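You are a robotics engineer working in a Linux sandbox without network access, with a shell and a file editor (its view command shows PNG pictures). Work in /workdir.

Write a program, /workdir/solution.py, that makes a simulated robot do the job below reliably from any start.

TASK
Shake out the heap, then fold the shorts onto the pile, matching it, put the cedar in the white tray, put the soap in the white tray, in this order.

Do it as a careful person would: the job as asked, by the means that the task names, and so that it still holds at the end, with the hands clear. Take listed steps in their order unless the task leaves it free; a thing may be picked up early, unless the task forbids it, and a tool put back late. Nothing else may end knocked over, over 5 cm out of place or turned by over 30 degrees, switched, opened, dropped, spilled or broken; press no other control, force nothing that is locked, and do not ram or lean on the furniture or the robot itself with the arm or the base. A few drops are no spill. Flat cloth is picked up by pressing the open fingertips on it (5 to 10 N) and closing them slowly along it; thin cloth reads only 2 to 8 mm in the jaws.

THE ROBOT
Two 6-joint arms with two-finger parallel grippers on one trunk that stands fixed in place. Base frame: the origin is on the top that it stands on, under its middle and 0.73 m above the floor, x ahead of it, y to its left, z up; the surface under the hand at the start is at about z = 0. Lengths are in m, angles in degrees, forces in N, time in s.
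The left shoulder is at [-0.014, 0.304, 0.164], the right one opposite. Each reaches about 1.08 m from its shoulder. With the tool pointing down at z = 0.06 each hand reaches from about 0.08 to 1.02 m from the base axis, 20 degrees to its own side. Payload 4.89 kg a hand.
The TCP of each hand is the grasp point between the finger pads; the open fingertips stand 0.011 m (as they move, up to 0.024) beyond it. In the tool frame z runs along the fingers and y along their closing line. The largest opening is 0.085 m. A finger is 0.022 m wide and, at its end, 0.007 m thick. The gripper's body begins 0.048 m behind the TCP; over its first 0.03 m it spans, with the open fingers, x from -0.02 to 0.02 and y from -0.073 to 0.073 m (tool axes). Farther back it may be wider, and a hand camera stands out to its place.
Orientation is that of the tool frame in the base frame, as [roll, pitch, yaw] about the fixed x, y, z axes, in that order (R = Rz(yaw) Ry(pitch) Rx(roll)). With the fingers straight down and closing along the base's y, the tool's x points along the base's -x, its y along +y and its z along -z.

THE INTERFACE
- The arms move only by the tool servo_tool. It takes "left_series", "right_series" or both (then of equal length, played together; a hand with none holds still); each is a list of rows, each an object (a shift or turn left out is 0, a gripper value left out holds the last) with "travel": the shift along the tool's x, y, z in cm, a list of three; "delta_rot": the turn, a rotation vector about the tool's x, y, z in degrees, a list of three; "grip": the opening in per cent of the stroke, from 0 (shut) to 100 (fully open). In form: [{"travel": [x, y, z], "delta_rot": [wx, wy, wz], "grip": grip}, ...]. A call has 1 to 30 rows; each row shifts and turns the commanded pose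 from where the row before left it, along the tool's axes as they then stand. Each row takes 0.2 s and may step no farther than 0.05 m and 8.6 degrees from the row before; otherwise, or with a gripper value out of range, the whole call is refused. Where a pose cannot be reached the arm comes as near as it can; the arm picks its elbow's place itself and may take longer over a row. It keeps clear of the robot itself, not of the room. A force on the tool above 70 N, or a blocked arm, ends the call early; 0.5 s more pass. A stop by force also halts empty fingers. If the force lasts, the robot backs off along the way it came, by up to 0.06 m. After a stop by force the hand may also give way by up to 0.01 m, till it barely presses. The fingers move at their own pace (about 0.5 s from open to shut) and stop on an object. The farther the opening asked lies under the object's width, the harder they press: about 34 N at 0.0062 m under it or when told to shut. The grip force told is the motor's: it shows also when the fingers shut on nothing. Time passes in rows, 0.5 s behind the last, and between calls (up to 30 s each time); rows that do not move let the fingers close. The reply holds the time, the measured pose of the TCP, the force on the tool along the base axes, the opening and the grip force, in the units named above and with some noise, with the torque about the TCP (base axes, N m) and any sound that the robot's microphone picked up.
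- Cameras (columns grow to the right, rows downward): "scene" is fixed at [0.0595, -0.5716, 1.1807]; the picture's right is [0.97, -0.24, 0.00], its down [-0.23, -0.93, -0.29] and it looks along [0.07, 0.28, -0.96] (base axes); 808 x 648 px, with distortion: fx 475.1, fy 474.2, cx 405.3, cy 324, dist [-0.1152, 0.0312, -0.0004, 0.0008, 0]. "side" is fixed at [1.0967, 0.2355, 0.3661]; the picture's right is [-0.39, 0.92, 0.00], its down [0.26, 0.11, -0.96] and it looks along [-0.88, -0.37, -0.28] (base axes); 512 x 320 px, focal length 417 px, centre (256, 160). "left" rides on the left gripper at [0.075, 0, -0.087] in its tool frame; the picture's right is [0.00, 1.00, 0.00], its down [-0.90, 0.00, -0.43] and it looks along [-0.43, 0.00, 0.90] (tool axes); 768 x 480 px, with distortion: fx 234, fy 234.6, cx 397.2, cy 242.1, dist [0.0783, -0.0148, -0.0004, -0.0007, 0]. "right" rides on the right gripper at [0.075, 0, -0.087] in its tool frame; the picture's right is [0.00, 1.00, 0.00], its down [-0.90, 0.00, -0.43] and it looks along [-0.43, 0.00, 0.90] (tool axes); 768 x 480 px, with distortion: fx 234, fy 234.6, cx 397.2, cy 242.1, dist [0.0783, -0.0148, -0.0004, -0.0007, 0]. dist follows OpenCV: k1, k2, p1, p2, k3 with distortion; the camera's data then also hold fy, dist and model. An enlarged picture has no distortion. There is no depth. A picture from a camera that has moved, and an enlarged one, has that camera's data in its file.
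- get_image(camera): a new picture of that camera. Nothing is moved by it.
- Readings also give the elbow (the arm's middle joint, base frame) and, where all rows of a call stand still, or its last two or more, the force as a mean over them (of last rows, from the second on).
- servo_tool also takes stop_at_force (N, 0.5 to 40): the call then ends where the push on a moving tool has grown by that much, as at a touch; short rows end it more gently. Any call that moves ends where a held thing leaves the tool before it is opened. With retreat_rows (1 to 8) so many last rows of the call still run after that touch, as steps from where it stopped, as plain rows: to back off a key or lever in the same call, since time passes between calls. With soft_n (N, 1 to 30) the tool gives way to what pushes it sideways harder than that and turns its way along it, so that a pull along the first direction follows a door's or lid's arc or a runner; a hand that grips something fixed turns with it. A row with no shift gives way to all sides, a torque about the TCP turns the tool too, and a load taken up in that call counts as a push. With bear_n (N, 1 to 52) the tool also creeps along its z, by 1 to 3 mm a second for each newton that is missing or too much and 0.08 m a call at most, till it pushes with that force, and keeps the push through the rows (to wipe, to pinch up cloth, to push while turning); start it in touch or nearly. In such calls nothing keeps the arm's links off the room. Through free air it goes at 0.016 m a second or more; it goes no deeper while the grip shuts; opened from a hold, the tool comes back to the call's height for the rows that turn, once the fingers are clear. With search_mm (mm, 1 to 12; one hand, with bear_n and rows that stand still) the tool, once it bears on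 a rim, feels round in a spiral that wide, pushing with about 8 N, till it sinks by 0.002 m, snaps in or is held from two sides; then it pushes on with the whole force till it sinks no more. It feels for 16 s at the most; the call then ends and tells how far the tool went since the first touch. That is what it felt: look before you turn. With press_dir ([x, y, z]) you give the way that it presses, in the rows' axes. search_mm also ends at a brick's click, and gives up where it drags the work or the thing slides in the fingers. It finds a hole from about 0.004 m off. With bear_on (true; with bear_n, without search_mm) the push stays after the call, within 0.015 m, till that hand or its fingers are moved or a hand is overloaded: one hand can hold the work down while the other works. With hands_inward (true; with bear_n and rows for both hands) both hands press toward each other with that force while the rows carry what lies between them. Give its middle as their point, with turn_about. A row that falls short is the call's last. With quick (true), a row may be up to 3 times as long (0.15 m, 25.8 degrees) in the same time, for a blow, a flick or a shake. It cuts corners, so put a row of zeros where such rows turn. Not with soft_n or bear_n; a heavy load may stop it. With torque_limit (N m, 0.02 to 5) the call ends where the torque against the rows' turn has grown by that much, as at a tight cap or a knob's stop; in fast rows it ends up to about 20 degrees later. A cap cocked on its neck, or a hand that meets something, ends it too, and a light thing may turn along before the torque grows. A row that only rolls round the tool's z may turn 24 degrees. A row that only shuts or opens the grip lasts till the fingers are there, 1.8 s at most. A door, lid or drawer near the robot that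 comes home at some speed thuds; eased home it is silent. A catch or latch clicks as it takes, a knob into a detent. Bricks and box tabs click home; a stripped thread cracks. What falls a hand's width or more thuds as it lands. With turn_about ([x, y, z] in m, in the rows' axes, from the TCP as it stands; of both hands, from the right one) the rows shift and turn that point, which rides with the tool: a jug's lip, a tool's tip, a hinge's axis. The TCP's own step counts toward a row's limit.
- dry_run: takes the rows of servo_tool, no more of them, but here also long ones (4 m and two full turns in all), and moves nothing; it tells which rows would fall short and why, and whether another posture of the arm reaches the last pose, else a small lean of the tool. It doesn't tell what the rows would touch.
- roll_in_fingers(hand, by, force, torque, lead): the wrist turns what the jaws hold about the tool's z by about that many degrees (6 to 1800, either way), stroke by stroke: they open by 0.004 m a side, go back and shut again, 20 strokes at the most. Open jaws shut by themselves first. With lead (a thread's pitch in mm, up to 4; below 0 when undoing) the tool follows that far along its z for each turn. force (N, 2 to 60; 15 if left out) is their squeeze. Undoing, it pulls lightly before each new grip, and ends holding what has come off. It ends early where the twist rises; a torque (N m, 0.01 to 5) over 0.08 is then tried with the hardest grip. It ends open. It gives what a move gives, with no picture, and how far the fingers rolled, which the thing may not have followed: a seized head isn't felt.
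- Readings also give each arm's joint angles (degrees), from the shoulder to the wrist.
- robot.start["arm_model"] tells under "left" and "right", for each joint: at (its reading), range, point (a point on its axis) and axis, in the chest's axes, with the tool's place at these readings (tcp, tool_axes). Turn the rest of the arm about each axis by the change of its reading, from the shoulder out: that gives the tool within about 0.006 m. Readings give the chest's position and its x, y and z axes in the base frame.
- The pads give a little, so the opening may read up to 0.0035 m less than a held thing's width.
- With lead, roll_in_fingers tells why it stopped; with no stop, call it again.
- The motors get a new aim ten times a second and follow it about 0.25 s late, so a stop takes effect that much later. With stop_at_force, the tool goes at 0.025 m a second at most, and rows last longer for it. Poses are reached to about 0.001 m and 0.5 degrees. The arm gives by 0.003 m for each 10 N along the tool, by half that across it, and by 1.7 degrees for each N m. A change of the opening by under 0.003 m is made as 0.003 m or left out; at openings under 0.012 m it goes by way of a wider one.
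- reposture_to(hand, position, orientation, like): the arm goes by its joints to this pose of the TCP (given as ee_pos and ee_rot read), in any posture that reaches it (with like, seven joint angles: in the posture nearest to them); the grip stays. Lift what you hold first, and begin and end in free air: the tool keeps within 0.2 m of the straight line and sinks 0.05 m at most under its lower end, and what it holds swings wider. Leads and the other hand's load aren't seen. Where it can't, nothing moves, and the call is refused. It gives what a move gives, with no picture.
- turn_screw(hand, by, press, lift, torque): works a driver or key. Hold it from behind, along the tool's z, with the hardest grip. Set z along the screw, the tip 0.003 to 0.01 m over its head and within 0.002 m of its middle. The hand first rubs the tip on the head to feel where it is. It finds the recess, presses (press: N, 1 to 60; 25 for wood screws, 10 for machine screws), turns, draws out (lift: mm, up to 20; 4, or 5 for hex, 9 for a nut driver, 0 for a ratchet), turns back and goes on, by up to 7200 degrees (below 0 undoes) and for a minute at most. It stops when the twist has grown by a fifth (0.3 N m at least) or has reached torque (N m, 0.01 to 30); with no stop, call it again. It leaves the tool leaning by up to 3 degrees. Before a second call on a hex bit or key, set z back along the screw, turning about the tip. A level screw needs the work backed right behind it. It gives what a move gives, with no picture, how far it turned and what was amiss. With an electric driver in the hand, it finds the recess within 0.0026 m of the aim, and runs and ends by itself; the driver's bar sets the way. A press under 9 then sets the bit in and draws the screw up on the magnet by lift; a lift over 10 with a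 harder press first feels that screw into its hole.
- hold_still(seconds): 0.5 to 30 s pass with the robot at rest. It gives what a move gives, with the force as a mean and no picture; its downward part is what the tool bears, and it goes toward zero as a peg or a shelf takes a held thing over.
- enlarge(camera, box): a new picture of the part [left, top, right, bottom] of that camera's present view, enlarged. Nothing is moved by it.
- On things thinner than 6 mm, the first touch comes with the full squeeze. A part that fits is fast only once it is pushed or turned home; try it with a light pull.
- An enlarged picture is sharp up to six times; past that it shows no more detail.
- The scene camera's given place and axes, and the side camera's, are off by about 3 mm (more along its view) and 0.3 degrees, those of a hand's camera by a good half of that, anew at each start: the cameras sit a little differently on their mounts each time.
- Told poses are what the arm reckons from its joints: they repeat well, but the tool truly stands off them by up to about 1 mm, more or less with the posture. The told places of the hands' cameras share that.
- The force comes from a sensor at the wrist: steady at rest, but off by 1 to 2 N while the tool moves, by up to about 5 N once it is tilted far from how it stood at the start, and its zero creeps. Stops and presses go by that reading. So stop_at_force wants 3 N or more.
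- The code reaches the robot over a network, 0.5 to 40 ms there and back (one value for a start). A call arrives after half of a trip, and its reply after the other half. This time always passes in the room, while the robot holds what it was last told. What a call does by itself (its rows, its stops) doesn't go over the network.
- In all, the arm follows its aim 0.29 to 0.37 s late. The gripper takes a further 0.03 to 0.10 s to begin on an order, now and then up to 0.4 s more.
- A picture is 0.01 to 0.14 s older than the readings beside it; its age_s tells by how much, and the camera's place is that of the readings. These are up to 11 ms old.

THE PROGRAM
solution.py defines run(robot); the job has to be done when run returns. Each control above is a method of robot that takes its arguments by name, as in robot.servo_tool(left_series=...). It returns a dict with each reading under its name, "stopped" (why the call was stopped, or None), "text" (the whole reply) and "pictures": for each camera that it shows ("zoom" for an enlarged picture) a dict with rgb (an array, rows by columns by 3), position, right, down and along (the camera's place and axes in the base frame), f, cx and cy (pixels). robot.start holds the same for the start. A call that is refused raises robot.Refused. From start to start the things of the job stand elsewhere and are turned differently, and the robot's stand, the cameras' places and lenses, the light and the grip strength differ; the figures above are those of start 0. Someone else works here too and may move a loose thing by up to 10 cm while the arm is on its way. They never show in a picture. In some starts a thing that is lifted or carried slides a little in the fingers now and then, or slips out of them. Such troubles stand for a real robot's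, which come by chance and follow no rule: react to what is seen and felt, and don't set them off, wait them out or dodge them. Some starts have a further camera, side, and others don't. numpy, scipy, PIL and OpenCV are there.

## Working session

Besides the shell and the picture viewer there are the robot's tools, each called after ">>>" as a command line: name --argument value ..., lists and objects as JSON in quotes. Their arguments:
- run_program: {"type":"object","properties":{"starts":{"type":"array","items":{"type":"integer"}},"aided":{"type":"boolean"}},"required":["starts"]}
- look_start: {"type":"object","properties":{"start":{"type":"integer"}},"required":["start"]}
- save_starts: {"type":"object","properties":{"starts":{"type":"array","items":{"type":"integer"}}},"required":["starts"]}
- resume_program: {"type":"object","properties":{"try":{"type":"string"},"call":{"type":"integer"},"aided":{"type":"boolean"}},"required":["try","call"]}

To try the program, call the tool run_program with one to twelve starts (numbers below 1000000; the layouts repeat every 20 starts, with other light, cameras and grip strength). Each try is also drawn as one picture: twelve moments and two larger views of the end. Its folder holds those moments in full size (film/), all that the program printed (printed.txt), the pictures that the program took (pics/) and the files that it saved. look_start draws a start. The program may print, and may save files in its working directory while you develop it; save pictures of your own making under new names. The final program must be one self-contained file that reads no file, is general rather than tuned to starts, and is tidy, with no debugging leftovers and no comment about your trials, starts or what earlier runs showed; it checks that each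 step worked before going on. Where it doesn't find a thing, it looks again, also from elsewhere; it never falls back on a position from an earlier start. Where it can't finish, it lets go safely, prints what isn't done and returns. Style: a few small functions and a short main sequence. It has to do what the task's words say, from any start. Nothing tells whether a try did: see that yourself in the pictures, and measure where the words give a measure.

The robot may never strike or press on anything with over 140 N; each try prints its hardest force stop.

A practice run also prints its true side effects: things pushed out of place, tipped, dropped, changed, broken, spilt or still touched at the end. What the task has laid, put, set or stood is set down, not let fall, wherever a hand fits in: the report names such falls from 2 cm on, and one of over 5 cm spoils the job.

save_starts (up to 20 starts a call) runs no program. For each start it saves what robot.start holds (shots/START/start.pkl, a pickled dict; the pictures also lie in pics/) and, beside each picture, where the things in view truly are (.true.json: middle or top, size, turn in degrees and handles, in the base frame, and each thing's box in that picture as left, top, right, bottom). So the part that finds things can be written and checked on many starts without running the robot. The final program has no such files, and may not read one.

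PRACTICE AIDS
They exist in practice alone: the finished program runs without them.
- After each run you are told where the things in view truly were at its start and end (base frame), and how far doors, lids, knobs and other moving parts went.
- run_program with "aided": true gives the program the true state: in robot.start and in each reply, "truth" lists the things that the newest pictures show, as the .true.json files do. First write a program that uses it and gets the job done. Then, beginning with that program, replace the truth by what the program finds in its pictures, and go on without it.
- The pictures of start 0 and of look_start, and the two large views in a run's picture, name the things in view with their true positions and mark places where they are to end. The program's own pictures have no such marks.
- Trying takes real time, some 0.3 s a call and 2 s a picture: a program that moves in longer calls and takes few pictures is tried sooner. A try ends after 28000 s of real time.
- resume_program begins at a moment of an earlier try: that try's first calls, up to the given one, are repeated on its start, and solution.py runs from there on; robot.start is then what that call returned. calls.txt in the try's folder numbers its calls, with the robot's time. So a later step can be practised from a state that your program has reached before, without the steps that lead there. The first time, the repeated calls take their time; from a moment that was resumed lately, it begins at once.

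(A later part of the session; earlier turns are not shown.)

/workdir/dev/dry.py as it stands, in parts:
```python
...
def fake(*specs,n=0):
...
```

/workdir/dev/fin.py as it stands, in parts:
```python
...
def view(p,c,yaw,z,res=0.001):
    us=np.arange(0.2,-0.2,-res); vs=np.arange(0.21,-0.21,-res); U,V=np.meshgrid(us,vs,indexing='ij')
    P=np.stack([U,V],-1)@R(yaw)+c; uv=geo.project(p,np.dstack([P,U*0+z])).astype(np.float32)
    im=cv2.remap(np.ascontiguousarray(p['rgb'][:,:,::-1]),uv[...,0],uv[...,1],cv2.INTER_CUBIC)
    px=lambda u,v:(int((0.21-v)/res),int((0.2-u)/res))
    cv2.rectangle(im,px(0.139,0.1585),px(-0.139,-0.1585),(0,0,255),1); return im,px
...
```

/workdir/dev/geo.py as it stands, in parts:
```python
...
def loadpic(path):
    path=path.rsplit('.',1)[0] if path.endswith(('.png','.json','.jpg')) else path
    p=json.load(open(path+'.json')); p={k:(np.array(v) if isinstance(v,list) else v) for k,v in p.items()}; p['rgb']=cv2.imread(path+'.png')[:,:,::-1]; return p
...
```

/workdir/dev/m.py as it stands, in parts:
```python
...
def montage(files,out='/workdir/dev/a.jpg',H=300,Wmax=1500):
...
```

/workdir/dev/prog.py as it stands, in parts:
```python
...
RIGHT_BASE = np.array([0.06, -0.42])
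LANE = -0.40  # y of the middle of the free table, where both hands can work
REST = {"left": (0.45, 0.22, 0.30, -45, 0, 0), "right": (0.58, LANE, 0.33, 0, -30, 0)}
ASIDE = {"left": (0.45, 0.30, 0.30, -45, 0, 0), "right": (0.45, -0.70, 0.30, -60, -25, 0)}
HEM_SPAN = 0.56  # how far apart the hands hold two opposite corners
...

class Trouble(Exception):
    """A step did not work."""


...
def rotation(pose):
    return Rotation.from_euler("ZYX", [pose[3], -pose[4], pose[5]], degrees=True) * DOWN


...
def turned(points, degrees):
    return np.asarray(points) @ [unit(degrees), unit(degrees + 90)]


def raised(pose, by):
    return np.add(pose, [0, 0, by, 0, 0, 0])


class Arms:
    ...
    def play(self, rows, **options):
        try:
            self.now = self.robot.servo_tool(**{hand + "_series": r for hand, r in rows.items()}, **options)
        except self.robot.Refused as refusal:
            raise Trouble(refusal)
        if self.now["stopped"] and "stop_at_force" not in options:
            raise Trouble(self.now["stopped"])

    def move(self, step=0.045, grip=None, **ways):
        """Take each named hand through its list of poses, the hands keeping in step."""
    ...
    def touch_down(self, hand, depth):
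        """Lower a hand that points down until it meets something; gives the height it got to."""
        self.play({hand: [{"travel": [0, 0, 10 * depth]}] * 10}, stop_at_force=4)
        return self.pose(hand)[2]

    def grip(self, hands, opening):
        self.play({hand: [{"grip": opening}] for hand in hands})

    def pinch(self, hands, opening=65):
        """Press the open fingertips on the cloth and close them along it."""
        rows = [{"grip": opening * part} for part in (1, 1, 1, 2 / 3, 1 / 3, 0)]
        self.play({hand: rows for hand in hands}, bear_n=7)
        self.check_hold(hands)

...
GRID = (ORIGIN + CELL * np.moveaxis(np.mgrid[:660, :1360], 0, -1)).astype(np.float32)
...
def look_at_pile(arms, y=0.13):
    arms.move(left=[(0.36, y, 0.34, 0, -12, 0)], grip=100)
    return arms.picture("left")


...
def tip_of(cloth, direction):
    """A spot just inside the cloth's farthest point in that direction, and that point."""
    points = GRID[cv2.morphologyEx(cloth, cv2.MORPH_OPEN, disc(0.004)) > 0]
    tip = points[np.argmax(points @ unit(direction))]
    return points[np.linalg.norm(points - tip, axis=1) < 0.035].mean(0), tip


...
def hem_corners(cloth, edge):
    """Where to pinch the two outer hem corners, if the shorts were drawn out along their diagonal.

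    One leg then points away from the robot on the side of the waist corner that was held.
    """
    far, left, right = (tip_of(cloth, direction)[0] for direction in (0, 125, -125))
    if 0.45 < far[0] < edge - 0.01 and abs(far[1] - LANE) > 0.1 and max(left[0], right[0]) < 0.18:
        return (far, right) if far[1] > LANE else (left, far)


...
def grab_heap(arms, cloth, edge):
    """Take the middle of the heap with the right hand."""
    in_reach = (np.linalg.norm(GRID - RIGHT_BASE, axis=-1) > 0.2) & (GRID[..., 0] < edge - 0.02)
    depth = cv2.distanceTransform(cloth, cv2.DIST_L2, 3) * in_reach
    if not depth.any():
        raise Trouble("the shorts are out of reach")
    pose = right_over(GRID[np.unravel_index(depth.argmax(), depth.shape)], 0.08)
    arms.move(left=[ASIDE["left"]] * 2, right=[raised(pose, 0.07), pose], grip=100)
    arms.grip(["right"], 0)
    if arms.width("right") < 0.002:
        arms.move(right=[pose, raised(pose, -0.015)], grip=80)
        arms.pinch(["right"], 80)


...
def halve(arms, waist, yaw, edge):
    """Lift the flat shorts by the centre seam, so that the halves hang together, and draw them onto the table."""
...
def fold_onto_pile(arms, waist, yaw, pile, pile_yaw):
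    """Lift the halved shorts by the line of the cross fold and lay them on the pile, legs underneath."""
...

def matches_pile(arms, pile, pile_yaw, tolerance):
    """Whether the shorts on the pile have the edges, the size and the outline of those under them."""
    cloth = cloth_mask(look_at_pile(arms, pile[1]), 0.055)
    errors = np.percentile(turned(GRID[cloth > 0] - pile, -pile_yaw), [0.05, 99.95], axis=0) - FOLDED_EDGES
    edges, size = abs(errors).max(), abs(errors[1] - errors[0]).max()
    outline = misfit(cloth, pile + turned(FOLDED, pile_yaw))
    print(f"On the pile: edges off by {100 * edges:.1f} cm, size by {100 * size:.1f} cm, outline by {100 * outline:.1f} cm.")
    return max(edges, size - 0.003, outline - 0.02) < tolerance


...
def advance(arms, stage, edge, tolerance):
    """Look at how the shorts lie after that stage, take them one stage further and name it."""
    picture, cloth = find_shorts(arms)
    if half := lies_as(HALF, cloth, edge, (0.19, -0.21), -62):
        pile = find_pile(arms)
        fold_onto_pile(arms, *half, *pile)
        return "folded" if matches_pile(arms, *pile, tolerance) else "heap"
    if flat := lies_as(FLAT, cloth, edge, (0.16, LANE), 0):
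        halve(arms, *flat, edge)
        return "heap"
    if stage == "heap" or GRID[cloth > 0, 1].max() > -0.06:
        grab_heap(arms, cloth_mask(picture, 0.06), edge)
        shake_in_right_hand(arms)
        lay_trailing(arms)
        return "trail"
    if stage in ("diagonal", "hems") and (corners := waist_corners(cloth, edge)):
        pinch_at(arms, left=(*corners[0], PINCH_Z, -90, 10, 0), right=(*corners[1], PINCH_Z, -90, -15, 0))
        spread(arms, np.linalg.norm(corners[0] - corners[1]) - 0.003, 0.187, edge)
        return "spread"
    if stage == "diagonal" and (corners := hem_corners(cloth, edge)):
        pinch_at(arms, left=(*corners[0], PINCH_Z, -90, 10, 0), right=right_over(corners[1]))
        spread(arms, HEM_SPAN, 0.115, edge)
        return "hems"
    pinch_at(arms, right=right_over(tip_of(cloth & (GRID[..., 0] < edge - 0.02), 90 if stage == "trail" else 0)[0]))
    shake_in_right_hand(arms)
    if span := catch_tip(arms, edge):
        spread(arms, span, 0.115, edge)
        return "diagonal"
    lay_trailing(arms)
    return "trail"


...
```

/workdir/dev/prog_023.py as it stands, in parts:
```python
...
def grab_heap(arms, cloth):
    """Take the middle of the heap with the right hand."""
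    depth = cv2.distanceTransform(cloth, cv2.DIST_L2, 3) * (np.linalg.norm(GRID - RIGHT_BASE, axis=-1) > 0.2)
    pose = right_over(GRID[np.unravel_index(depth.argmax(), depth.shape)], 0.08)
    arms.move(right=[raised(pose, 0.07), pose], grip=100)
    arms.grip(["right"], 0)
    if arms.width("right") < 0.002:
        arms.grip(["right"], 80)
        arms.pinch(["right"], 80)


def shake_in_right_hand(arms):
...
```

View /workdir/dev/a.jpg

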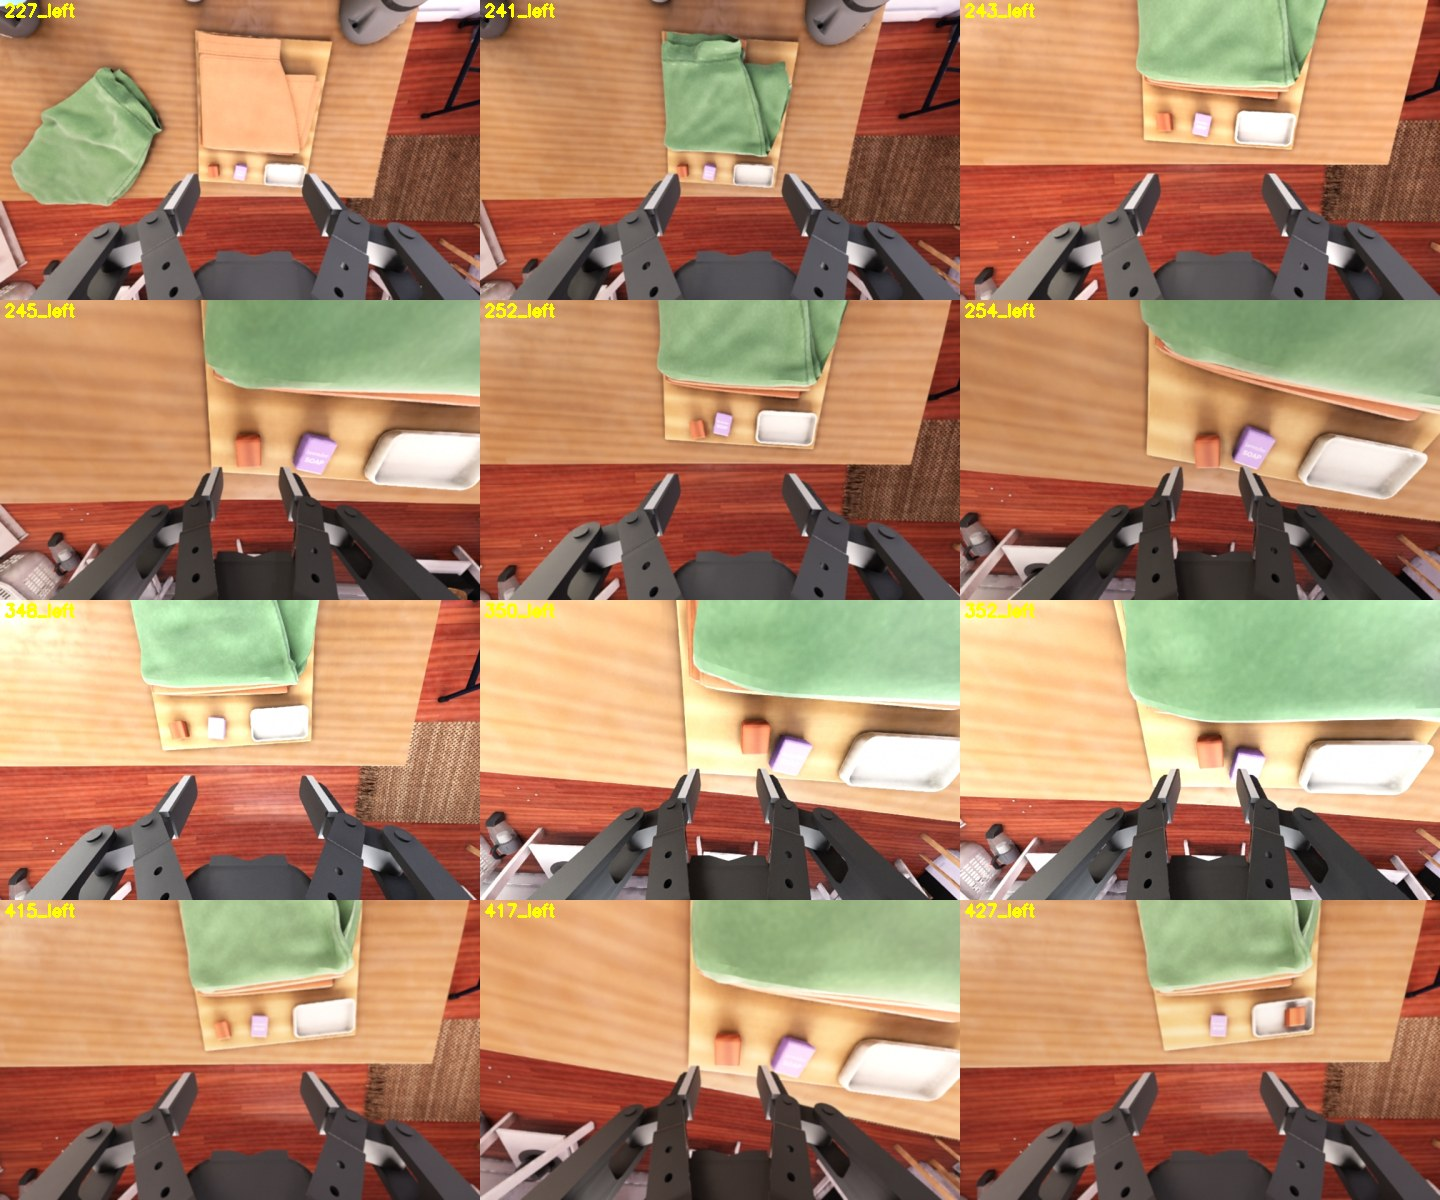

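```bash
cd /workdir/dev && ls ../runs/027_start215/film; python3 - <<'E'
import cv2,glob,numpy as np,m
ims=[]
for d in ('027_start200','027_start210','027_start215'):
    f=sorted(glob.glob(f'/workdir/runs/{d}/pics/*_left.png'))
    x=cv2.imread(f'/workdir/runs/{d}/film.png'); ims.append(x[600:,640:].copy())
    g=sorted(glob.glob(f'/workdir/runs/{d}/film/*'))[-1]; x=cv2.imread(g); print(g,x.shape); ims.append(x[300:560,400:700].copy() if x.shape[0]>600 else x)
m.montage(ims,H=400,Wmax=1200)
E
```

```text
00_0s.png
01_38s.png
02_80s.png
03_121s.png
04_182s.png
05_260s.png
06_325s.png
07_458s.png
08_638s.png
09_792s.png
10_925s.png
11_1041s.png
/workdir/runs/027_start200/film/11_847s.png (400, 640, 3)
/workdir/runs/027_start210/film/11_588s.png (400, 640, 3)
/workdir/runs/027_start215/film/11_1041s.png (400, 640, 3)
```

View /workdir/dev/a.jpg

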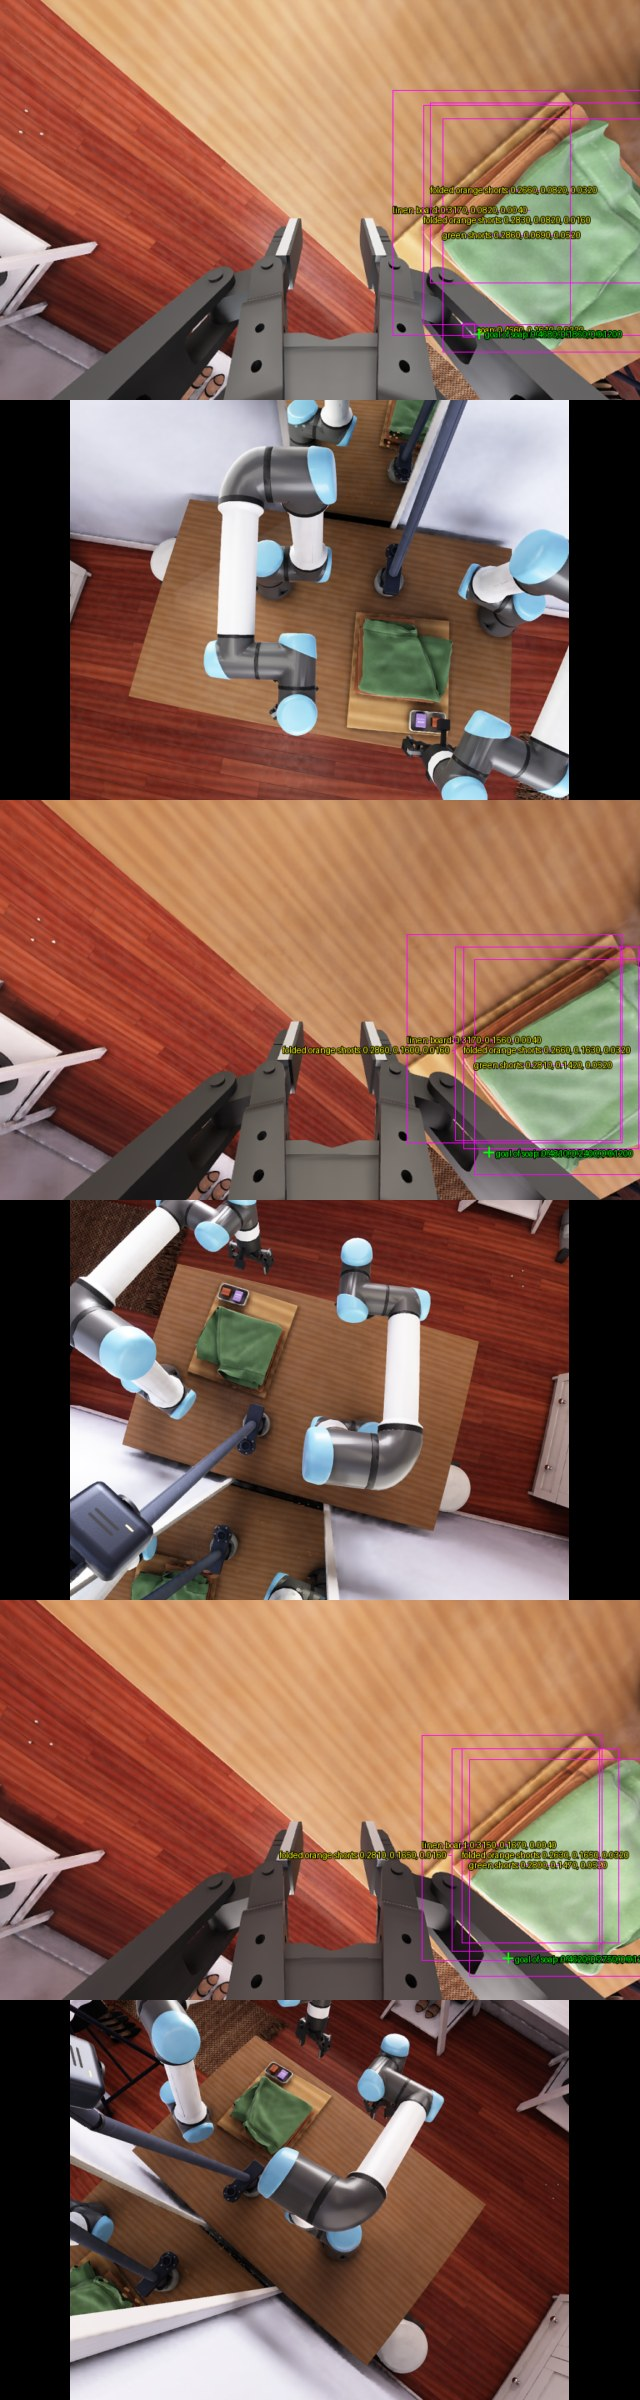

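```bash
cd /workdir/dev && ls ../runs | tr '\n' ' ' | sed 's/02[56]_start[0-9]* //g'; echo; python3 - <<'E'
import glob,json,re
for d in sorted(glob.glob('/workdir/runs/0[12]*')):
    try: calls=[l for l in open(d+'/log.txt') if l.startswith('#') and 'get_i' in l and 'matches_pile' in l]
    except: continue
    for c in calls:
        n=int(c.split()[0][1:])
        try: T=json.load(open(d+'/truth_%03d.json'%n))
        except: continue
        g=[x for x in T if 'green' in x['name']]
        if not g: continue
        g=g[0]
        t=open(d+'/calls.txt').read().splitlines()
        print(d[-11:],n,t[min(n,len(t))-1][:14],'own z',[round(q[2],3) for q in g['own_corners']],'top',g['top_z'],'open',g['lies_open'])
print(g)
E
grep -n get_image ../runs/027_start200/calls.txt | head -10
```

```text
002_start0 003_start0 004_start0 005_start0 006_start0 007_start0 008_start0 009_start0 010_start0 011_start0 012_start0 013_start0 014_start0 015_start0 016_start0 017_start0 018_start0 019_start0 019_start1 019_start2 020_start0 020_start2 020_start3 021_start10 021_start11 021_start12 021_start14 021_start15 021_start17 021_start4 021_start5 021_start6 021_start7 021_start8 021_start9 022_start17 022_start5 022_start8 022_start9 023_start13 023_start16 023_start18 023_start19 024_start13 024_start16 024_start18 024_start19 027_start200 027_start205 027_start210 027_start215 
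023_start13 112 112 259.4 s ge own z [0.042, 0.046, 0.079, 0.043] top 0.079 open 0.31
023_start19 83 83 170.7 s get own z [0.053, 0.044, 0.08, 0.046] top 0.08 open 0.31
024_start13 111 111 255.8 s ge own z [0.047, 0.051, 0.071, 0.053] top 0.073 open 0.31
024_start16 149 149 335.1 s ge own z [0.011, 0.05, 0.085, 0.008] top 0.096 open 0.36
024_start18 94 94 210.3 s get own z [0.054, 0.042, 0.063, 0.042] top 0.072 open 0.31
024_start19 113 113 262.6 s ge own z [0.042, 0.052, 0.042, 0.068] top 0.075 open 0.31
{'name': 'green shorts', 'centre': [0.288, 0.113, 0.05], 'corners': [[0.388, 0.263, 0.07], [0.182, 0.265, 0.044], [0.161, -0.044, 0.052], [0.421, -0.006, 0.052]], 'top_z': 0.075, 'own_corners': [[0.203, 0.274, 0.042], [0.189, 0.256, 0.052], [0.136, 0.131, 0.042], [0.159, 0.13, 0.068]], 'lies_open': 0.31, 'neck': [0.162, -0.033, 0.054]}
2:2 2.1 s get_image
4:4 3.1 s get_image
13:13 26.3 s get_image
19:19 45.3 s get_image
30:30 72.3 s get_image
41:41 105.2 s get_image
51:51 140.7 s get_image
53:53 142.7 s get_image
66:66 179.7 s get_image
68:68 182.1 s get_image
```

```bash
cd /workdir/dev && cp prog.py prog_027.py && python3 - <<'E'
s=open('prog.py').read()
s=s.replace('''        arms.move(right=[pose, raised(pose, -0.015)], grip=80)
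        arms.pinch(["right"], 80)
''','''        arms.grip(["right"], 80)
        arms.touch_down("right", 0.085)
        arms.pinch(["right"], 80)
''')
s=s.replace('''    if 0.45 < far[0] < edge - 0.01 and abs(far[1] - LANE) > 0.1 and max(left[0], right[0]) < 0.18:
''','''    if 0.45 < far[0] < edge - 0.01 and abs(far[1] - LANE) > 0.1 and max(left[0], right[0]) < 0.18 and left[1] < FREE_Y:
''')
s=s.replace('''LANE = -0.40  # y of the middle of the free table, where both hands can work
''','''LANE = -0.40  # y of the middle of the free table, where both hands can work
FREE_Y = -0.09  # the pile and the small things stand to the left of this
''')
s=s.replace('''        halve(arms, *flat, edge)
        return "heap"
    if stage == "heap" or GRID[cloth > 0, 1].max() > -0.06:
''','''        halve(arms, *flat, edge)
        return "trail"
    free = cloth & (GRID[..., 0] < edge - 0.02) & (GRID[..., 1] < FREE_Y)
    if stage == "heap" or free.sum() < 0.6 * cloth.sum():
''')
s=s.replace('''tip_of(cloth & (GRID[..., 0] < edge - 0.02), 90 if stage == "trail" else 0)[0]''','''tip_of(free, 90 if stage == "trail" else 0)[0]''')
s=s.replace("max(edges, size - 0.003, outline - 0.02) < tolerance","max(edges, size - 0.003, outline - 0.025) < tolerance")
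s=s.replace('"""Lower a hand that points down until it meets something; gives the height it got to."""','"""Advance a hand along its fingers until it meets something; gives the height it got to."""')
open('prog.py','w').write(s)
E
diff prog_027.py prog.py
cat > ../solution.py <<'E'
import sys; sys.path.insert(0,'/workdir/dev')
import numpy as np, prog
from prog import *
def run(robot):
    a=Arms(robot); pile,yaw=np.array([0.264,0.082]),5
    def show(tag):
        a.move(left=[(0.36, pile[1], 0.34, 0, -12, 0)], grip=100)
        r=robot.get_image(camera='left'); g=[x for x in r['truth'] if 'green' in x['name']][0]
        print(tag,'top',g['top_z'],'own',[(*turned(np.array(q[:2])-pile,-yaw).round(3).tolist(),q[2]) for q in g['own_corners']],'neck',g['neck'],g['lies_open'])
    def P(u,v,z): return (*pile+turned((u,v),yaw),z,0,0,0)
    show('before')
    a.move(left=[P(-0.11,0.03,0.16),P(-0.11,0.03,0.11)],grip=0)
    print('z',a.touch_down('left',0.06)); a.move(left=[P(-0.11,0.03,0.15)])
    show('pat')
    a.move(left=[P(-0.02,-0.03,0.16),P(-0.02,-0.03,0.086)],grip=0)
    a.move(0.02,left=[P(-0.135,0.06,0.080),P(-0.135,0.06,0.15)])
    show('comb')
E
```

```text
12a13
> FREE_Y = -0.09  # the pile and the small things stand to the left of this
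111c112
<         """Lower a hand that points down until it meets something; gives the height it got to."""
---
>         """Advance a hand along its fingers until it meets something; gives the height it got to."""
225c226
<     if 0.45 < far[0] < edge - 0.01 and abs(far[1] - LANE) > 0.1 and max(left[0], right[0]) < 0.18:
---
>     if 0.45 < far[0] < edge - 0.01 and abs(far[1] - LANE) > 0.1 and max(left[0], right[0]) < 0.18 and left[1] < FREE_Y:
325c326,327
<         arms.move(right=[pose, raised(pose, -0.015)], grip=80)
---
>         arms.grip(["right"], 80)
>         arms.touch_down("right", 0.085)
430c432
<     return max(edges, size - 0.003, outline - 0.02) < tolerance
---
>     return max(edges, size - 0.003, outline - 0.025) < tolerance
466,467c468,470
<         return "heap"
<     if stage == "heap" or GRID[cloth > 0, 1].max() > -0.06:
---
>         return "trail"
>     free = cloth & (GRID[..., 0] < edge - 0.02) & (GRID[..., 1] < FREE_Y)
>     if stage == "heap" or free.sum() < 0.6 * cloth.sum():
480c483
<     pinch_at(arms, right=right_over(tip_of(cloth & (GRID[..., 0] < edge - 0.02), 90 if stage == "trail" else 0)[0]))
---
>     pinch_at(arms, right=right_over(tip_of(free, 90 if stage == "trail" else 0)[0]))
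```

>>> resume_program --try "027_start200" --call 66 --aided true

```text
start 200: the program ran to its end; ended at 196 s after 11 calls; force stops 0; side effects: none; picture: runs/028_start200/film.png
truly, at the start (base frame, m): green shorts middle [0.299, -0.319, 0.033], its own corners (two of the hem, then the upper outer ends) [[0.253, -0.309, 0.001], [0.262, -0.438, 0.001], [0.367, -0.437, 0.006], [0.392, -0.289, 0.002]], the middle of its top edge [0.319, -0.395, 0.001], 18% lying open; cedar middle [0.481, -0.028, 0.02], turned 100.0 degrees; cedar dish top [0.467, 0.186, 0.012], turned 94.0 degrees; soap middle [0.476, 0.052, 0.018], turned 85.0 degrees; folded orange shorts middle [0.264, 0.082, 0.032], turned 95.0 degrees; folded orange shorts middle [0.283, 0.082, 0.016], turned 92.0 degrees; linen board middle [0.317, 0.082, 0.004], turned 94.0 degrees; white tray middle [0.467, 0.186, 0.017], turned 94.0 degrees
truly, at the end (base frame, m): green shorts middle [0.275, 0.076, 0.05], its own corners (two of the hem, then the upper outer ends) [[0.19, 0.238, 0.048], [0.219, 0.231, 0.041], [0.127, 0.117, 0.057], [0.165, 0.103, 0.046]], the middle of its top edge [0.132, -0.061, 0.056], 31% lying open; cedar middle [0.481, -0.028, 0.02], turned 100.0 degrees; cedar dish top [0.467, 0.186, 0.012], turned 94.0 degrees; soap middle [0.476, 0.052, 0.018], turned 85.0 degrees; folded orange shorts middle [0.264, 0.082, 0.032], turned 95.0 degrees; folded orange shorts middle [0.283, 0.082, 0.016], turned 92.0 degrees; linen board middle [0.317, 0.082, 0.004], turned 94.0 degrees; white tray middle [0.467, 0.186, 0.017], turned 94.0 degrees
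before top 0.083 own [(-0.06, 0.162, 0.048), (-0.032, 0.152, 0.041), (-0.111, 0.033, 0.081), (-0.097, 0.027, 0.05)] neck [0.141, -0.064, 0.056] 0.31
z 0.0689
pat top 0.071 own [(-0.06, 0.162, 0.048), (-0.032, 0.152, 0.041), (-0.119, 0.042, 0.059), (-0.089, 0.027, 0.046)] neck [0.141, -0.064, 0.056] 0.31
comb top 0.08 own [(-0.06, 0.162, 0.048), (-0.032, 0.152, 0.041), (-0.133, 0.047, 0.057), (-0.097, 0.03, 0.046)] neck [0.132, -0.061, 0.056] 0.31
```

```bash
cd /workdir/dev && cat > fin3.py <<'E'
import sys,glob,os,numpy as np,cv2,geo,m,fin
c=np.array(eval(sys.argv[1])); ims=[]
for d in sys.argv[2:]:
  for f in sorted(glob.glob('/workdir/runs/'+d+'/pics/*_left.png')):
    p=geo.loadpic(f)
    if p['position'][2]>0.38 and not os.path.basename(f).startswith('000'):
        im=fin.view(p,c[:2],c[2],0.055)[0]; cv2.putText(im,d[:3]+' '+os.path.basename(f)[:3],(4,14),0,0.5,(0,255,255),1); ims.append(im)
m.montage(ims,H=400,Wmax=1700)
E
ls ../runs/028_start200/pics; python3 fin3.py 0.264,0.082,5 028_start200
```

```text
090_left.json
090_left.png
092_left.json
092_left.png
098_left.json
098_left.png
102_left.json
102_left.png
```

View /workdir/dev/a.jpg

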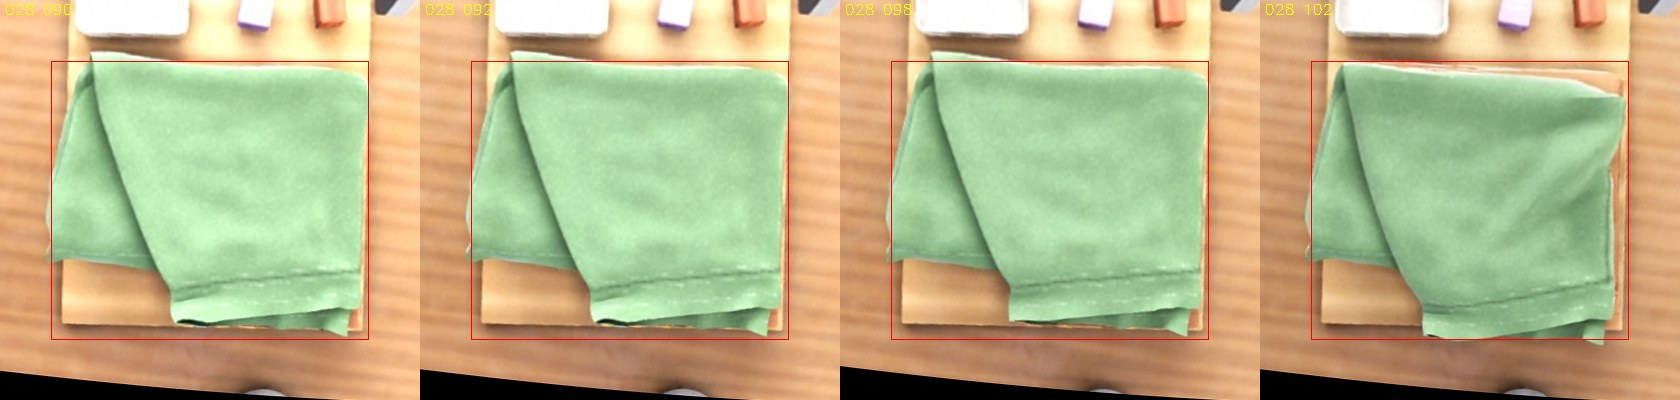

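```bash
cd /workdir/dev && cat > ../solution.py <<'E'
import sys; sys.path.insert(0,'/workdir/dev')
import numpy as np, prog
from prog import *
def run(robot):
    a=Arms(robot); pile,yaw=np.array([0.264,0.082]),5
    def show(tag):
        r=robot.get_image(camera='left'); g=[x for x in r['truth'] if 'green' in x['name']][0]
        print(tag,'top',g['top_z'],'own',[(*turned(np.array(q[:2])-pile,-yaw).round(3).tolist(),q[2]) for q in g['own_corners']][2:],'neck',g['neck'],g['lies_open'])
    def P(u,v,z): return (*pile+turned((u,v),yaw),z,0,0,0)
    for u,v in (-0.03,0.045),(-0.108,0.02),(-0.108,-0.05),(-0.108,-0.125),(0.115,-0.125),(0.115,-0.02),(0.115,0.085):
        a.move(left=[P(u,v,0.125),P(u,v,0.10)],grip=20)
        z=a.touch_down('left',0.05); a.move(left=[P(u,v,0.125)])
        show((u,v,z))
    a.move(left=[(0.36, pile[1], 0.34, 0, -12, 0)], grip=100); show('end')
E
```

```text
(no output)
```

>>> resume_program --try "027_start200" --call 66 --aided true

```text
start 200: the program ran to its end; ended at 215 s after 30 calls; force stops 0; side effects: none; picture: runs/029_start200/film.png
truly, at the start (base frame, m): green shorts middle [0.299, -0.319, 0.033], its own corners (two of the hem, then the upper outer ends) [[0.253, -0.309, 0.001], [0.262, -0.438, 0.001], [0.367, -0.437, 0.006], [0.392, -0.289, 0.002]], the middle of its top edge [0.319, -0.395, 0.001], 18% lying open; cedar middle [0.481, -0.028, 0.02], turned 100.0 degrees; cedar dish top [0.467, 0.186, 0.012], turned 94.0 degrees; soap middle [0.476, 0.052, 0.018], turned 85.0 degrees; folded orange shorts middle [0.264, 0.082, 0.032], turned 95.0 degrees; folded orange shorts middle [0.283, 0.082, 0.016], turned 92.0 degrees; linen board middle [0.317, 0.082, 0.004], turned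 94.0 degrees; white tray middle [0.467, 0.186, 0.017], turned 94.0 degrees
truly, at the end (base frame, m): green shorts middle [0.283, 0.072, 0.049], its own corners (two of the hem, then the upper outer ends) [[0.191, 0.238, 0.05], [0.219, 0.231, 0.041], [0.145, 0.108, 0.061], [0.173, 0.1, 0.046]], the middle of its top edge [0.141, -0.067, 0.053], 32% lying open; cedar middle [0.481, -0.028, 0.02], turned 100.0 degrees; cedar dish top [0.467, 0.186, 0.012], turned 94.0 degrees; soap middle [0.476, 0.052, 0.018], turned 85.0 degrees; folded orange shorts middle [0.264, 0.082, 0.032], turned 95.0 degrees; folded orange shorts middle [0.283, 0.082, 0.016], turned 92.0 degrees; linen board middle [0.317, 0.082, 0.004], turned 94.0 degrees; white tray middle [0.467, 0.186, 0.017], turned 94.0 degrees
(-0.03, 0.045, np.float64(0.0733)) top 0.083 own [(-0.112, 0.033, 0.081), (-0.097, 0.026, 0.05)] neck [0.141, -0.064, 0.056] 0.31
(-0.108, 0.02, np.float64(0.07)) top 0.071 own [(-0.117, 0.036, 0.06), (-0.089, 0.026, 0.046)] neck [0.141, -0.064, 0.056] 0.31
(-0.108, -0.05, np.float64(0.0709)) top 0.071 own [(-0.117, 0.036, 0.061), (-0.089, 0.026, 0.046)] neck [0.141, -0.065, 0.056] 0.31
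(-0.108, -0.125, np.float64(0.0706)) top 0.071 own [(-0.117, 0.035, 0.061), (-0.089, 0.026, 0.046)] neck [0.141, -0.067, 0.053] 0.32
(0.115, -0.125, np.float64(0.0743)) top 0.071 own [(-0.117, 0.036, 0.061), (-0.089, 0.026, 0.046)] neck [0.141, -0.067, 0.053] 0.32
(0.115, -0.02, np.float64(0.0736)) top 0.071 own [(-0.117, 0.036, 0.061), (-0.089, 0.026, 0.046)] neck [0.141, -0.067, 0.053] 0.32
(0.115, 0.085, np.float64(0.0728)) top 0.071 own [(-0.116, 0.036, 0.061), (-0.089, 0.026, 0.046)] neck [0.141, -0.067, 0.053] 0.32
end top 0.071 own [(-0.116, 0.036, 0.061), (-0.089, 0.026, 0.046)] neck [0.141, -0.067, 0.053] 0.32
```

```bash
cd /workdir/dev && python3 fin3.py 0.264,0.082,5 029_start200
```

```text
(no output)
```

View /workdir/dev/a.jpg

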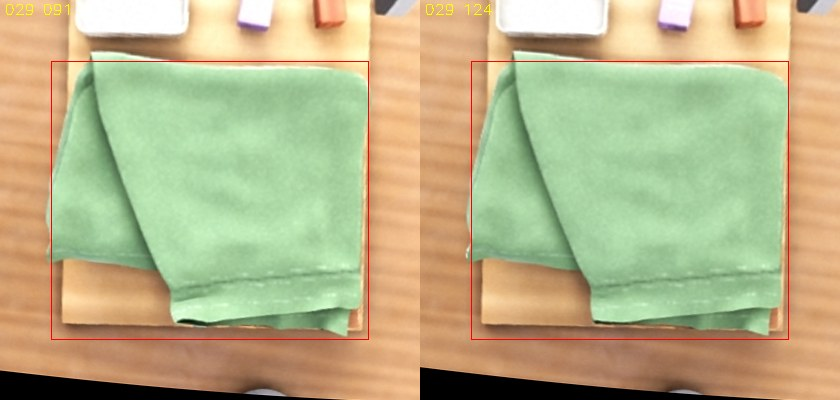

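```bash
cd /workdir/dev && cat t11.py; ls *.py
```

```text
from dry import fake
import prog, numpy as np
from prog import *
A=np.array
def new():
    a=Arms(fake(n=0)); look_at_table(a); return a
def setw(a,l,r): a.now=dict(a.now,left_width=l,right_width=r)
def catch(a): a.move(0.04, left=[REST["left"], (0.42, -0.22, 0.22, -80, 15, 0)],right=[(0.42, -0.50, 0.48, -90, -50, 0), (0.42, -0.87, 0.22, -90, -35, 0)])
def t(name,f):
    print(name)
    try: f()
    except Trouble as e: print('   TROUBLE',e)
for sp in((0.3,-0.3),(0.26,-0.37),(0.2,-0.3),(0.53,-0.2),(0.53,-0.6),(0.35,-0.14),(0.27,0.15),(0.2,0.2),(0.35,0.05)):
    a=new(); t(f'single {sp}',lambda:(pinch_at(a,right=right_over(A(sp),0.08 if sp[1]>0 else PINCH_Z)),shake_in_right_hand(a),catch(a),lay_trailing(a),look_at_table(a)))
for sp in((0.33,-0.33),(0.3,-0.28),(0.54,-0.35),(0.4,-0.22)):
    a=new(); a.move(right=[(0.42,-0.5,0.48,-90,-50,0),(0.42, -0.20, 0.68, -90, -70, 0)])
    t(f'catch {sp}',lambda:(catch(a),pinch_at(a,left=(*sp,PINCH_Z,-120,25,0)),spread(a,0.54,0.115,0.565),look_at_table(a)))
for l,r in(((0.51,-0.19),(0.11,-0.67)),((0.51,-0.29),(0.09,-0.71)),((0.09,-0.1),(0.51,-0.55)),((0.1,-0.14),(0.53,-0.62)),((0.5,-0.2),(0.1,-0.64))):
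    a=new(); t(f'hems {l} {r}',lambda:(pinch_at(a,left=(*l,PINCH_Z,-90,10,0),right=right_over(A(r))),spread(a,0.56,0.115,0.565),look_at_table(a)))
a=new(); t('waist',lambda:(pinch_at(a,left=(0.51,-0.24,PINCH_Z,-90,10,0),right=(0.51,-0.58,PINCH_Z,-90,-15,0)),spread(a,0.335,0.187,0.565),look_at_table(a)))
for v in(1,):
  for wx,wy in((0.14,-0.39),(0.155,-0.41)):
    a=new(); t(f'halve {v} {wx}',lambda:(halve(a,A([wx,wy]),0,0.565),look_at_table(a),look_at_pile(a)))
for pile,py,w,y in(((0.263,0.082),8,(0.178,-0.223),-58),((0.269,0.187),-5,(0.196,-0.188),-64),((0.263,0.175),7,(0.2,-0.21),-60),((0.27,0.11),-9,(0.18,-0.21),-60)):
    a=new(); look_at_pile(a); t(f'fold {pile}',lambda:(fold_onto_pile(a,A(w),y,A(pile),py),look_at_pile(a,pile[1])))
for l,r in(((0.63,-0.12,0.3,-80,30,0),(0.63,-0.68,0.3,-90,-10,0)),((0.61,-0.27,0.4,-75,50,0),(0.61,-0.446,0.25,-90,-30,0)),((0.15,0.25,0.31,88,20,45),(0.15,0.05,0.31,88,10,45)),((0.38,0.2,0.08,88,5,30),(0.38,0.0,0.08,88,2,30)),((0.2,-0.393,0.028,0,-33,0),(0.42,-0.4,0.028,0,-33,0)),((0.32,-0.33,0.03,-120,25,0),(0.42,-0.87,0.22,-90,-35,0)),((0.11,-0.12,0.035,-87,10,0),(0.115,-0.68,0.035,-90,-35,0)),((0.52,-0.19,0.32,45,-15,0),(0.38,-0.33,0.32,45,0,0))):
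  for wl,wr in((0.004,0),(0,0.004),(0.004,0.004)):
    a=new(); a.robot.checking=False
    try: a.move(left=[(0.45,0.1,0.3,l[3]/2,0,0),l],right=[r,r])
    except Trouble: print('setup',l)
    a.robot.checking=True
    a.holds_cloth=lambda h:dict(left=wl,right=wr)[h]>0
    t(f'clear {l[:3]} {wl} {wr}',lambda:(clear_hands(a),look_at_table(a)))
base.py
dry.py
fin.py
fin2.py
fin3.py
geo.py
hang.py
hs.py
hv.py
kin.py
m.py
mont.py
opt.py
opt1.py
prof.py
prog.py
prog_022.py
prog_023.py
prog_024.py
prog_027.py
prog_old.py
seq.py
t1.py
t10.py
t11.py
t12.py
t13.py
t14.py
t15.py
t16.py
t17.py
t18.py
t2.py
t3.py
t4.py
t5.py
t6.py
t7.py
t8.py
t9.py
tone.py
v.py
wrap.py
```

```bash
cd /workdir/dev && cat dry.py; python3 - <<'E'
s=open('prog.py').read()
s=s.replace('''        """Advance a hand along its fingers until it meets something; gives the height it got to."""
        self.play({hand: [{"travel": [0, 0, 10 * depth]}] * 10}, stop_at_force=4)
''','''        """Lower a hand until it meets something; gives the height it got to."""
        step = rotation(self.pose(hand)).inv().apply([0, 0, -10 * depth])
        self.play({hand: [{"travel": list(step)}] * 10}, stop_at_force=4)
''')
s=s.replace('arms.touch_down("right", 0.085)','arms.touch_down("right", 0.07)')
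s=s.replace('''def matches_pile(''','''def pat_down(arms, pile, pile_yaw):
    """Press the outer seam and the waistband flat with light touches."""
    for spot in pile + turned([(0.05, 0.075), (-0.03, 0.045), (-0.108, 0.022), (-0.108, -0.03), (-0.108, -0.12)], pile_yaw):
        pose = (*spot, 0.10, 0, PAT_TILT, 0)
        arms.move(left=[raised(pose, 0.03), pose], grip=25)
        arms.touch_down("left", 0.045)
        arms.move(left=[raised(pose, 0.03)])


def matches_pile(''')
s=s.replace('''        fold_onto_pile(arms, *half, *pile)
''','''        fold_onto_pile(arms, *half, *pile)
        pat_down(arms, *pile)
''')
s=s.replace("class Trouble","PAT_TILT=0\nclass Trouble")
open('prog.py','w').write(s)
E
cat > t19.py <<'E'
from dry import fake
import prog, numpy as np
from prog import *
A=np.array
for tilt in (0,-10,-20):
  prog.PAT_TILT=tilt
  for pile,py in(((0.263,0.082),8),((0.269,0.187),-8),((0.263,0.187),8),((0.27,0.08),-9)):
    a=Arms(fake(n=0)); a.move(left=[REST["left"]], right=[(0.46, -0.25, 0.25, 45, -10, 0)]); print(tilt,pile,py)
    try: pat_down(a,A(pile),py); look_at_pile(a,pile[1])
    except Trouble as e: print(e)
E
python3 t19.py
```

```text
"""kinematics-only robot: from dry import fake"""
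import sys,re,os,pickle,numpy as np
sys.path.insert(0,'/workdir/dev')
import kin, m, wrap
from scipy.spatial.transform import Rotation as Rot
class Fake:
    class Refused(Exception): pass
    def __init__(s,q,n=0):
        s.q=q; s.base=pickle.load(open(f'/workdir/shots/{n}/start.pkl','rb')); s.t=0; s.start=s.reply()
    def reply(s):
        r=dict(s.base); r.update(stopped=None,text='',clock=round(s.t,1),left_width=0.004,right_width=0.004)
        for h in s.q:
            P,S,_,_=kin.fk(h,s.q[h]); r[h+'_ee_pos']=P; r[h+'_ee_rot']=Rot.from_matrix(S).as_euler('xyz',degrees=True); r[h+'_joint angles']=list(np.insert(s.q[h],2,0))
        return r
    def servo_tool(s,**kw):
        for h in s.q:
            P,S,_,_=kin.fk(h,s.q[h])
            for row in kw.get(h+'_series') or []:
                k=3 if kw.get('quick') else 1
                assert np.linalg.norm(row.get('travel',[0]))<=5*k and np.linalg.norm(row.get('delta_rot',[0]))<=8.6*k,row
                P=P+S@np.array(row.get('travel',[0,0,0]))/100; S=S@Rot.from_rotvec(row.get('delta_rot',[0,0,0]),degrees=True).as_matrix()
                s.q[h],e=kin.ik1(h,P,S,s.q[h])
        s.t+=0.5+0.2*len(kw.get('left_series') or kw['right_series'])
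        return s.reply()
    def __getattr__(s,n): return lambda **kw:s.reply()
def fake(*specs,n=0):
    s=pickle.load(open(f'/workdir/shots/{n}/start.pkl','rb'))
    q={h:np.array(s[h+'_joint angles'])[kin.IDX] for h in('left','right')}
    for spec in specs:
        run,call=spec.split(':')
        for l in open(m.rundir(run)+'/log.txt'):
            if l[0]=='#' and int(l[1:].split()[0])>int(call): break
            if l[:5] in('   l ','   r '): q['left' if l[3]=='l' else 'right']=np.array(l.split('J [')[1].strip(']\n ').split(),float)
    os.makedirs('/tmp/dry',exist_ok=True); os.chdir('/tmp/dry'); open('log.txt','w').close()
    return wrap.Log(Fake(q,n))
0 (0.263, 0.082) 8
0 (0.269, 0.187) -8
WARN 5 {'left wall': (-0.037, 1)}
WARN 6 {'left wall': (-0.01, 1)}
WARN 7 {'left wall': (-0.037, 1)}
WARN 8 {'left wall': (-0.107, 1)}
WARN 9 {'left wall': (-0.091, 1)}
WARN 10 {'left wall': (-0.107, 1)}
WARN 11 {'left wall': (-0.046, 1)}
WARN 12 {'left wall': (-0.024, 1)}
WARN 13 {'left wall': (-0.046, 1)}
WARN 14 {'left wall': (0.015, 1)}
WARN 17 {'left wall': (0.018, 1)}
0 (0.263, 0.187) 8
WARN 5 {'left wall': (-0.052, 1)}
WARN 6 {'left wall': (-0.027, 1)}
WARN 7 {'left wall': (-0.052, 1)}
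WARN 8 {'left wall': (-0.075, 1)}
WARN 9 {'left wall': (-0.056, 1)}
WARN 10 {'left wall': (-0.075, 1)}
WARN 11 {'left wall': (-0.011, 1)}
WARN 12 {'left wall': (0.012, 1)}
WARN 13 {'left wall': (-0.011, 1)}
0 (0.27, 0.08) -9
WARN 8 {'left wall': (0.015, 1)}
WARN 10 {'left wall': (0.015, 1)}
-10 (0.263, 0.082) 8
-10 (0.269, 0.187) -8
WARN 5 {'left wall': (0.008, 1)}
WARN 7 {'left wall': (0.008, 1)}
WARN 8 {'left wall': (-0.073, 1)}
WARN 9 {'left wall': (-0.054, 1)}
WARN 10 {'left wall': (-0.073, 1)}
WARN 11 {'left wall': (-0.027, 1)}
WARN 12 {'left wall': (-0.004, 1)}
WARN 13 {'left wall': (-0.027, 1)}
-10 (0.263, 0.187) 8
WARN 5 {'left wall': (-0.009, 1)}
WARN 6 {'left wall': (0.017, 1)}
WARN 7 {'left wall': (-0.009, 1)}
WARN 8 {'left wall': (-0.053, 1)}
WARN 9 {'left wall': (-0.032, 1)}
WARN 10 {'left wall': (-0.053, 1)}
WARN 11 {'left wall': (0.004, 1)}
WARN 13 {'left wall': (0.004, 1)}
-10 (0.27, 0.08) -9
-20 (0.263, 0.082) 8
-20 (0.269, 0.187) -8
WARN 8 {'left wall': (-0.028, 1)}
WARN 9 {'left wall': (-0.005, 1)}
WARN 10 {'left wall': (-0.028, 1)}
WARN 11 {'left wall': (0.005, 1)}
WARN 13 {'left wall': (0.005, 1)}
-20 (0.263, 0.187) 8
WARN 8 {'left wall': (-0.017, 1)}
WARN 9 {'left wall': (0.007, 1)}
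WARN 10 {'left wall': (-0.017, 1)}
-20 (0.27, 0.08) -9
```

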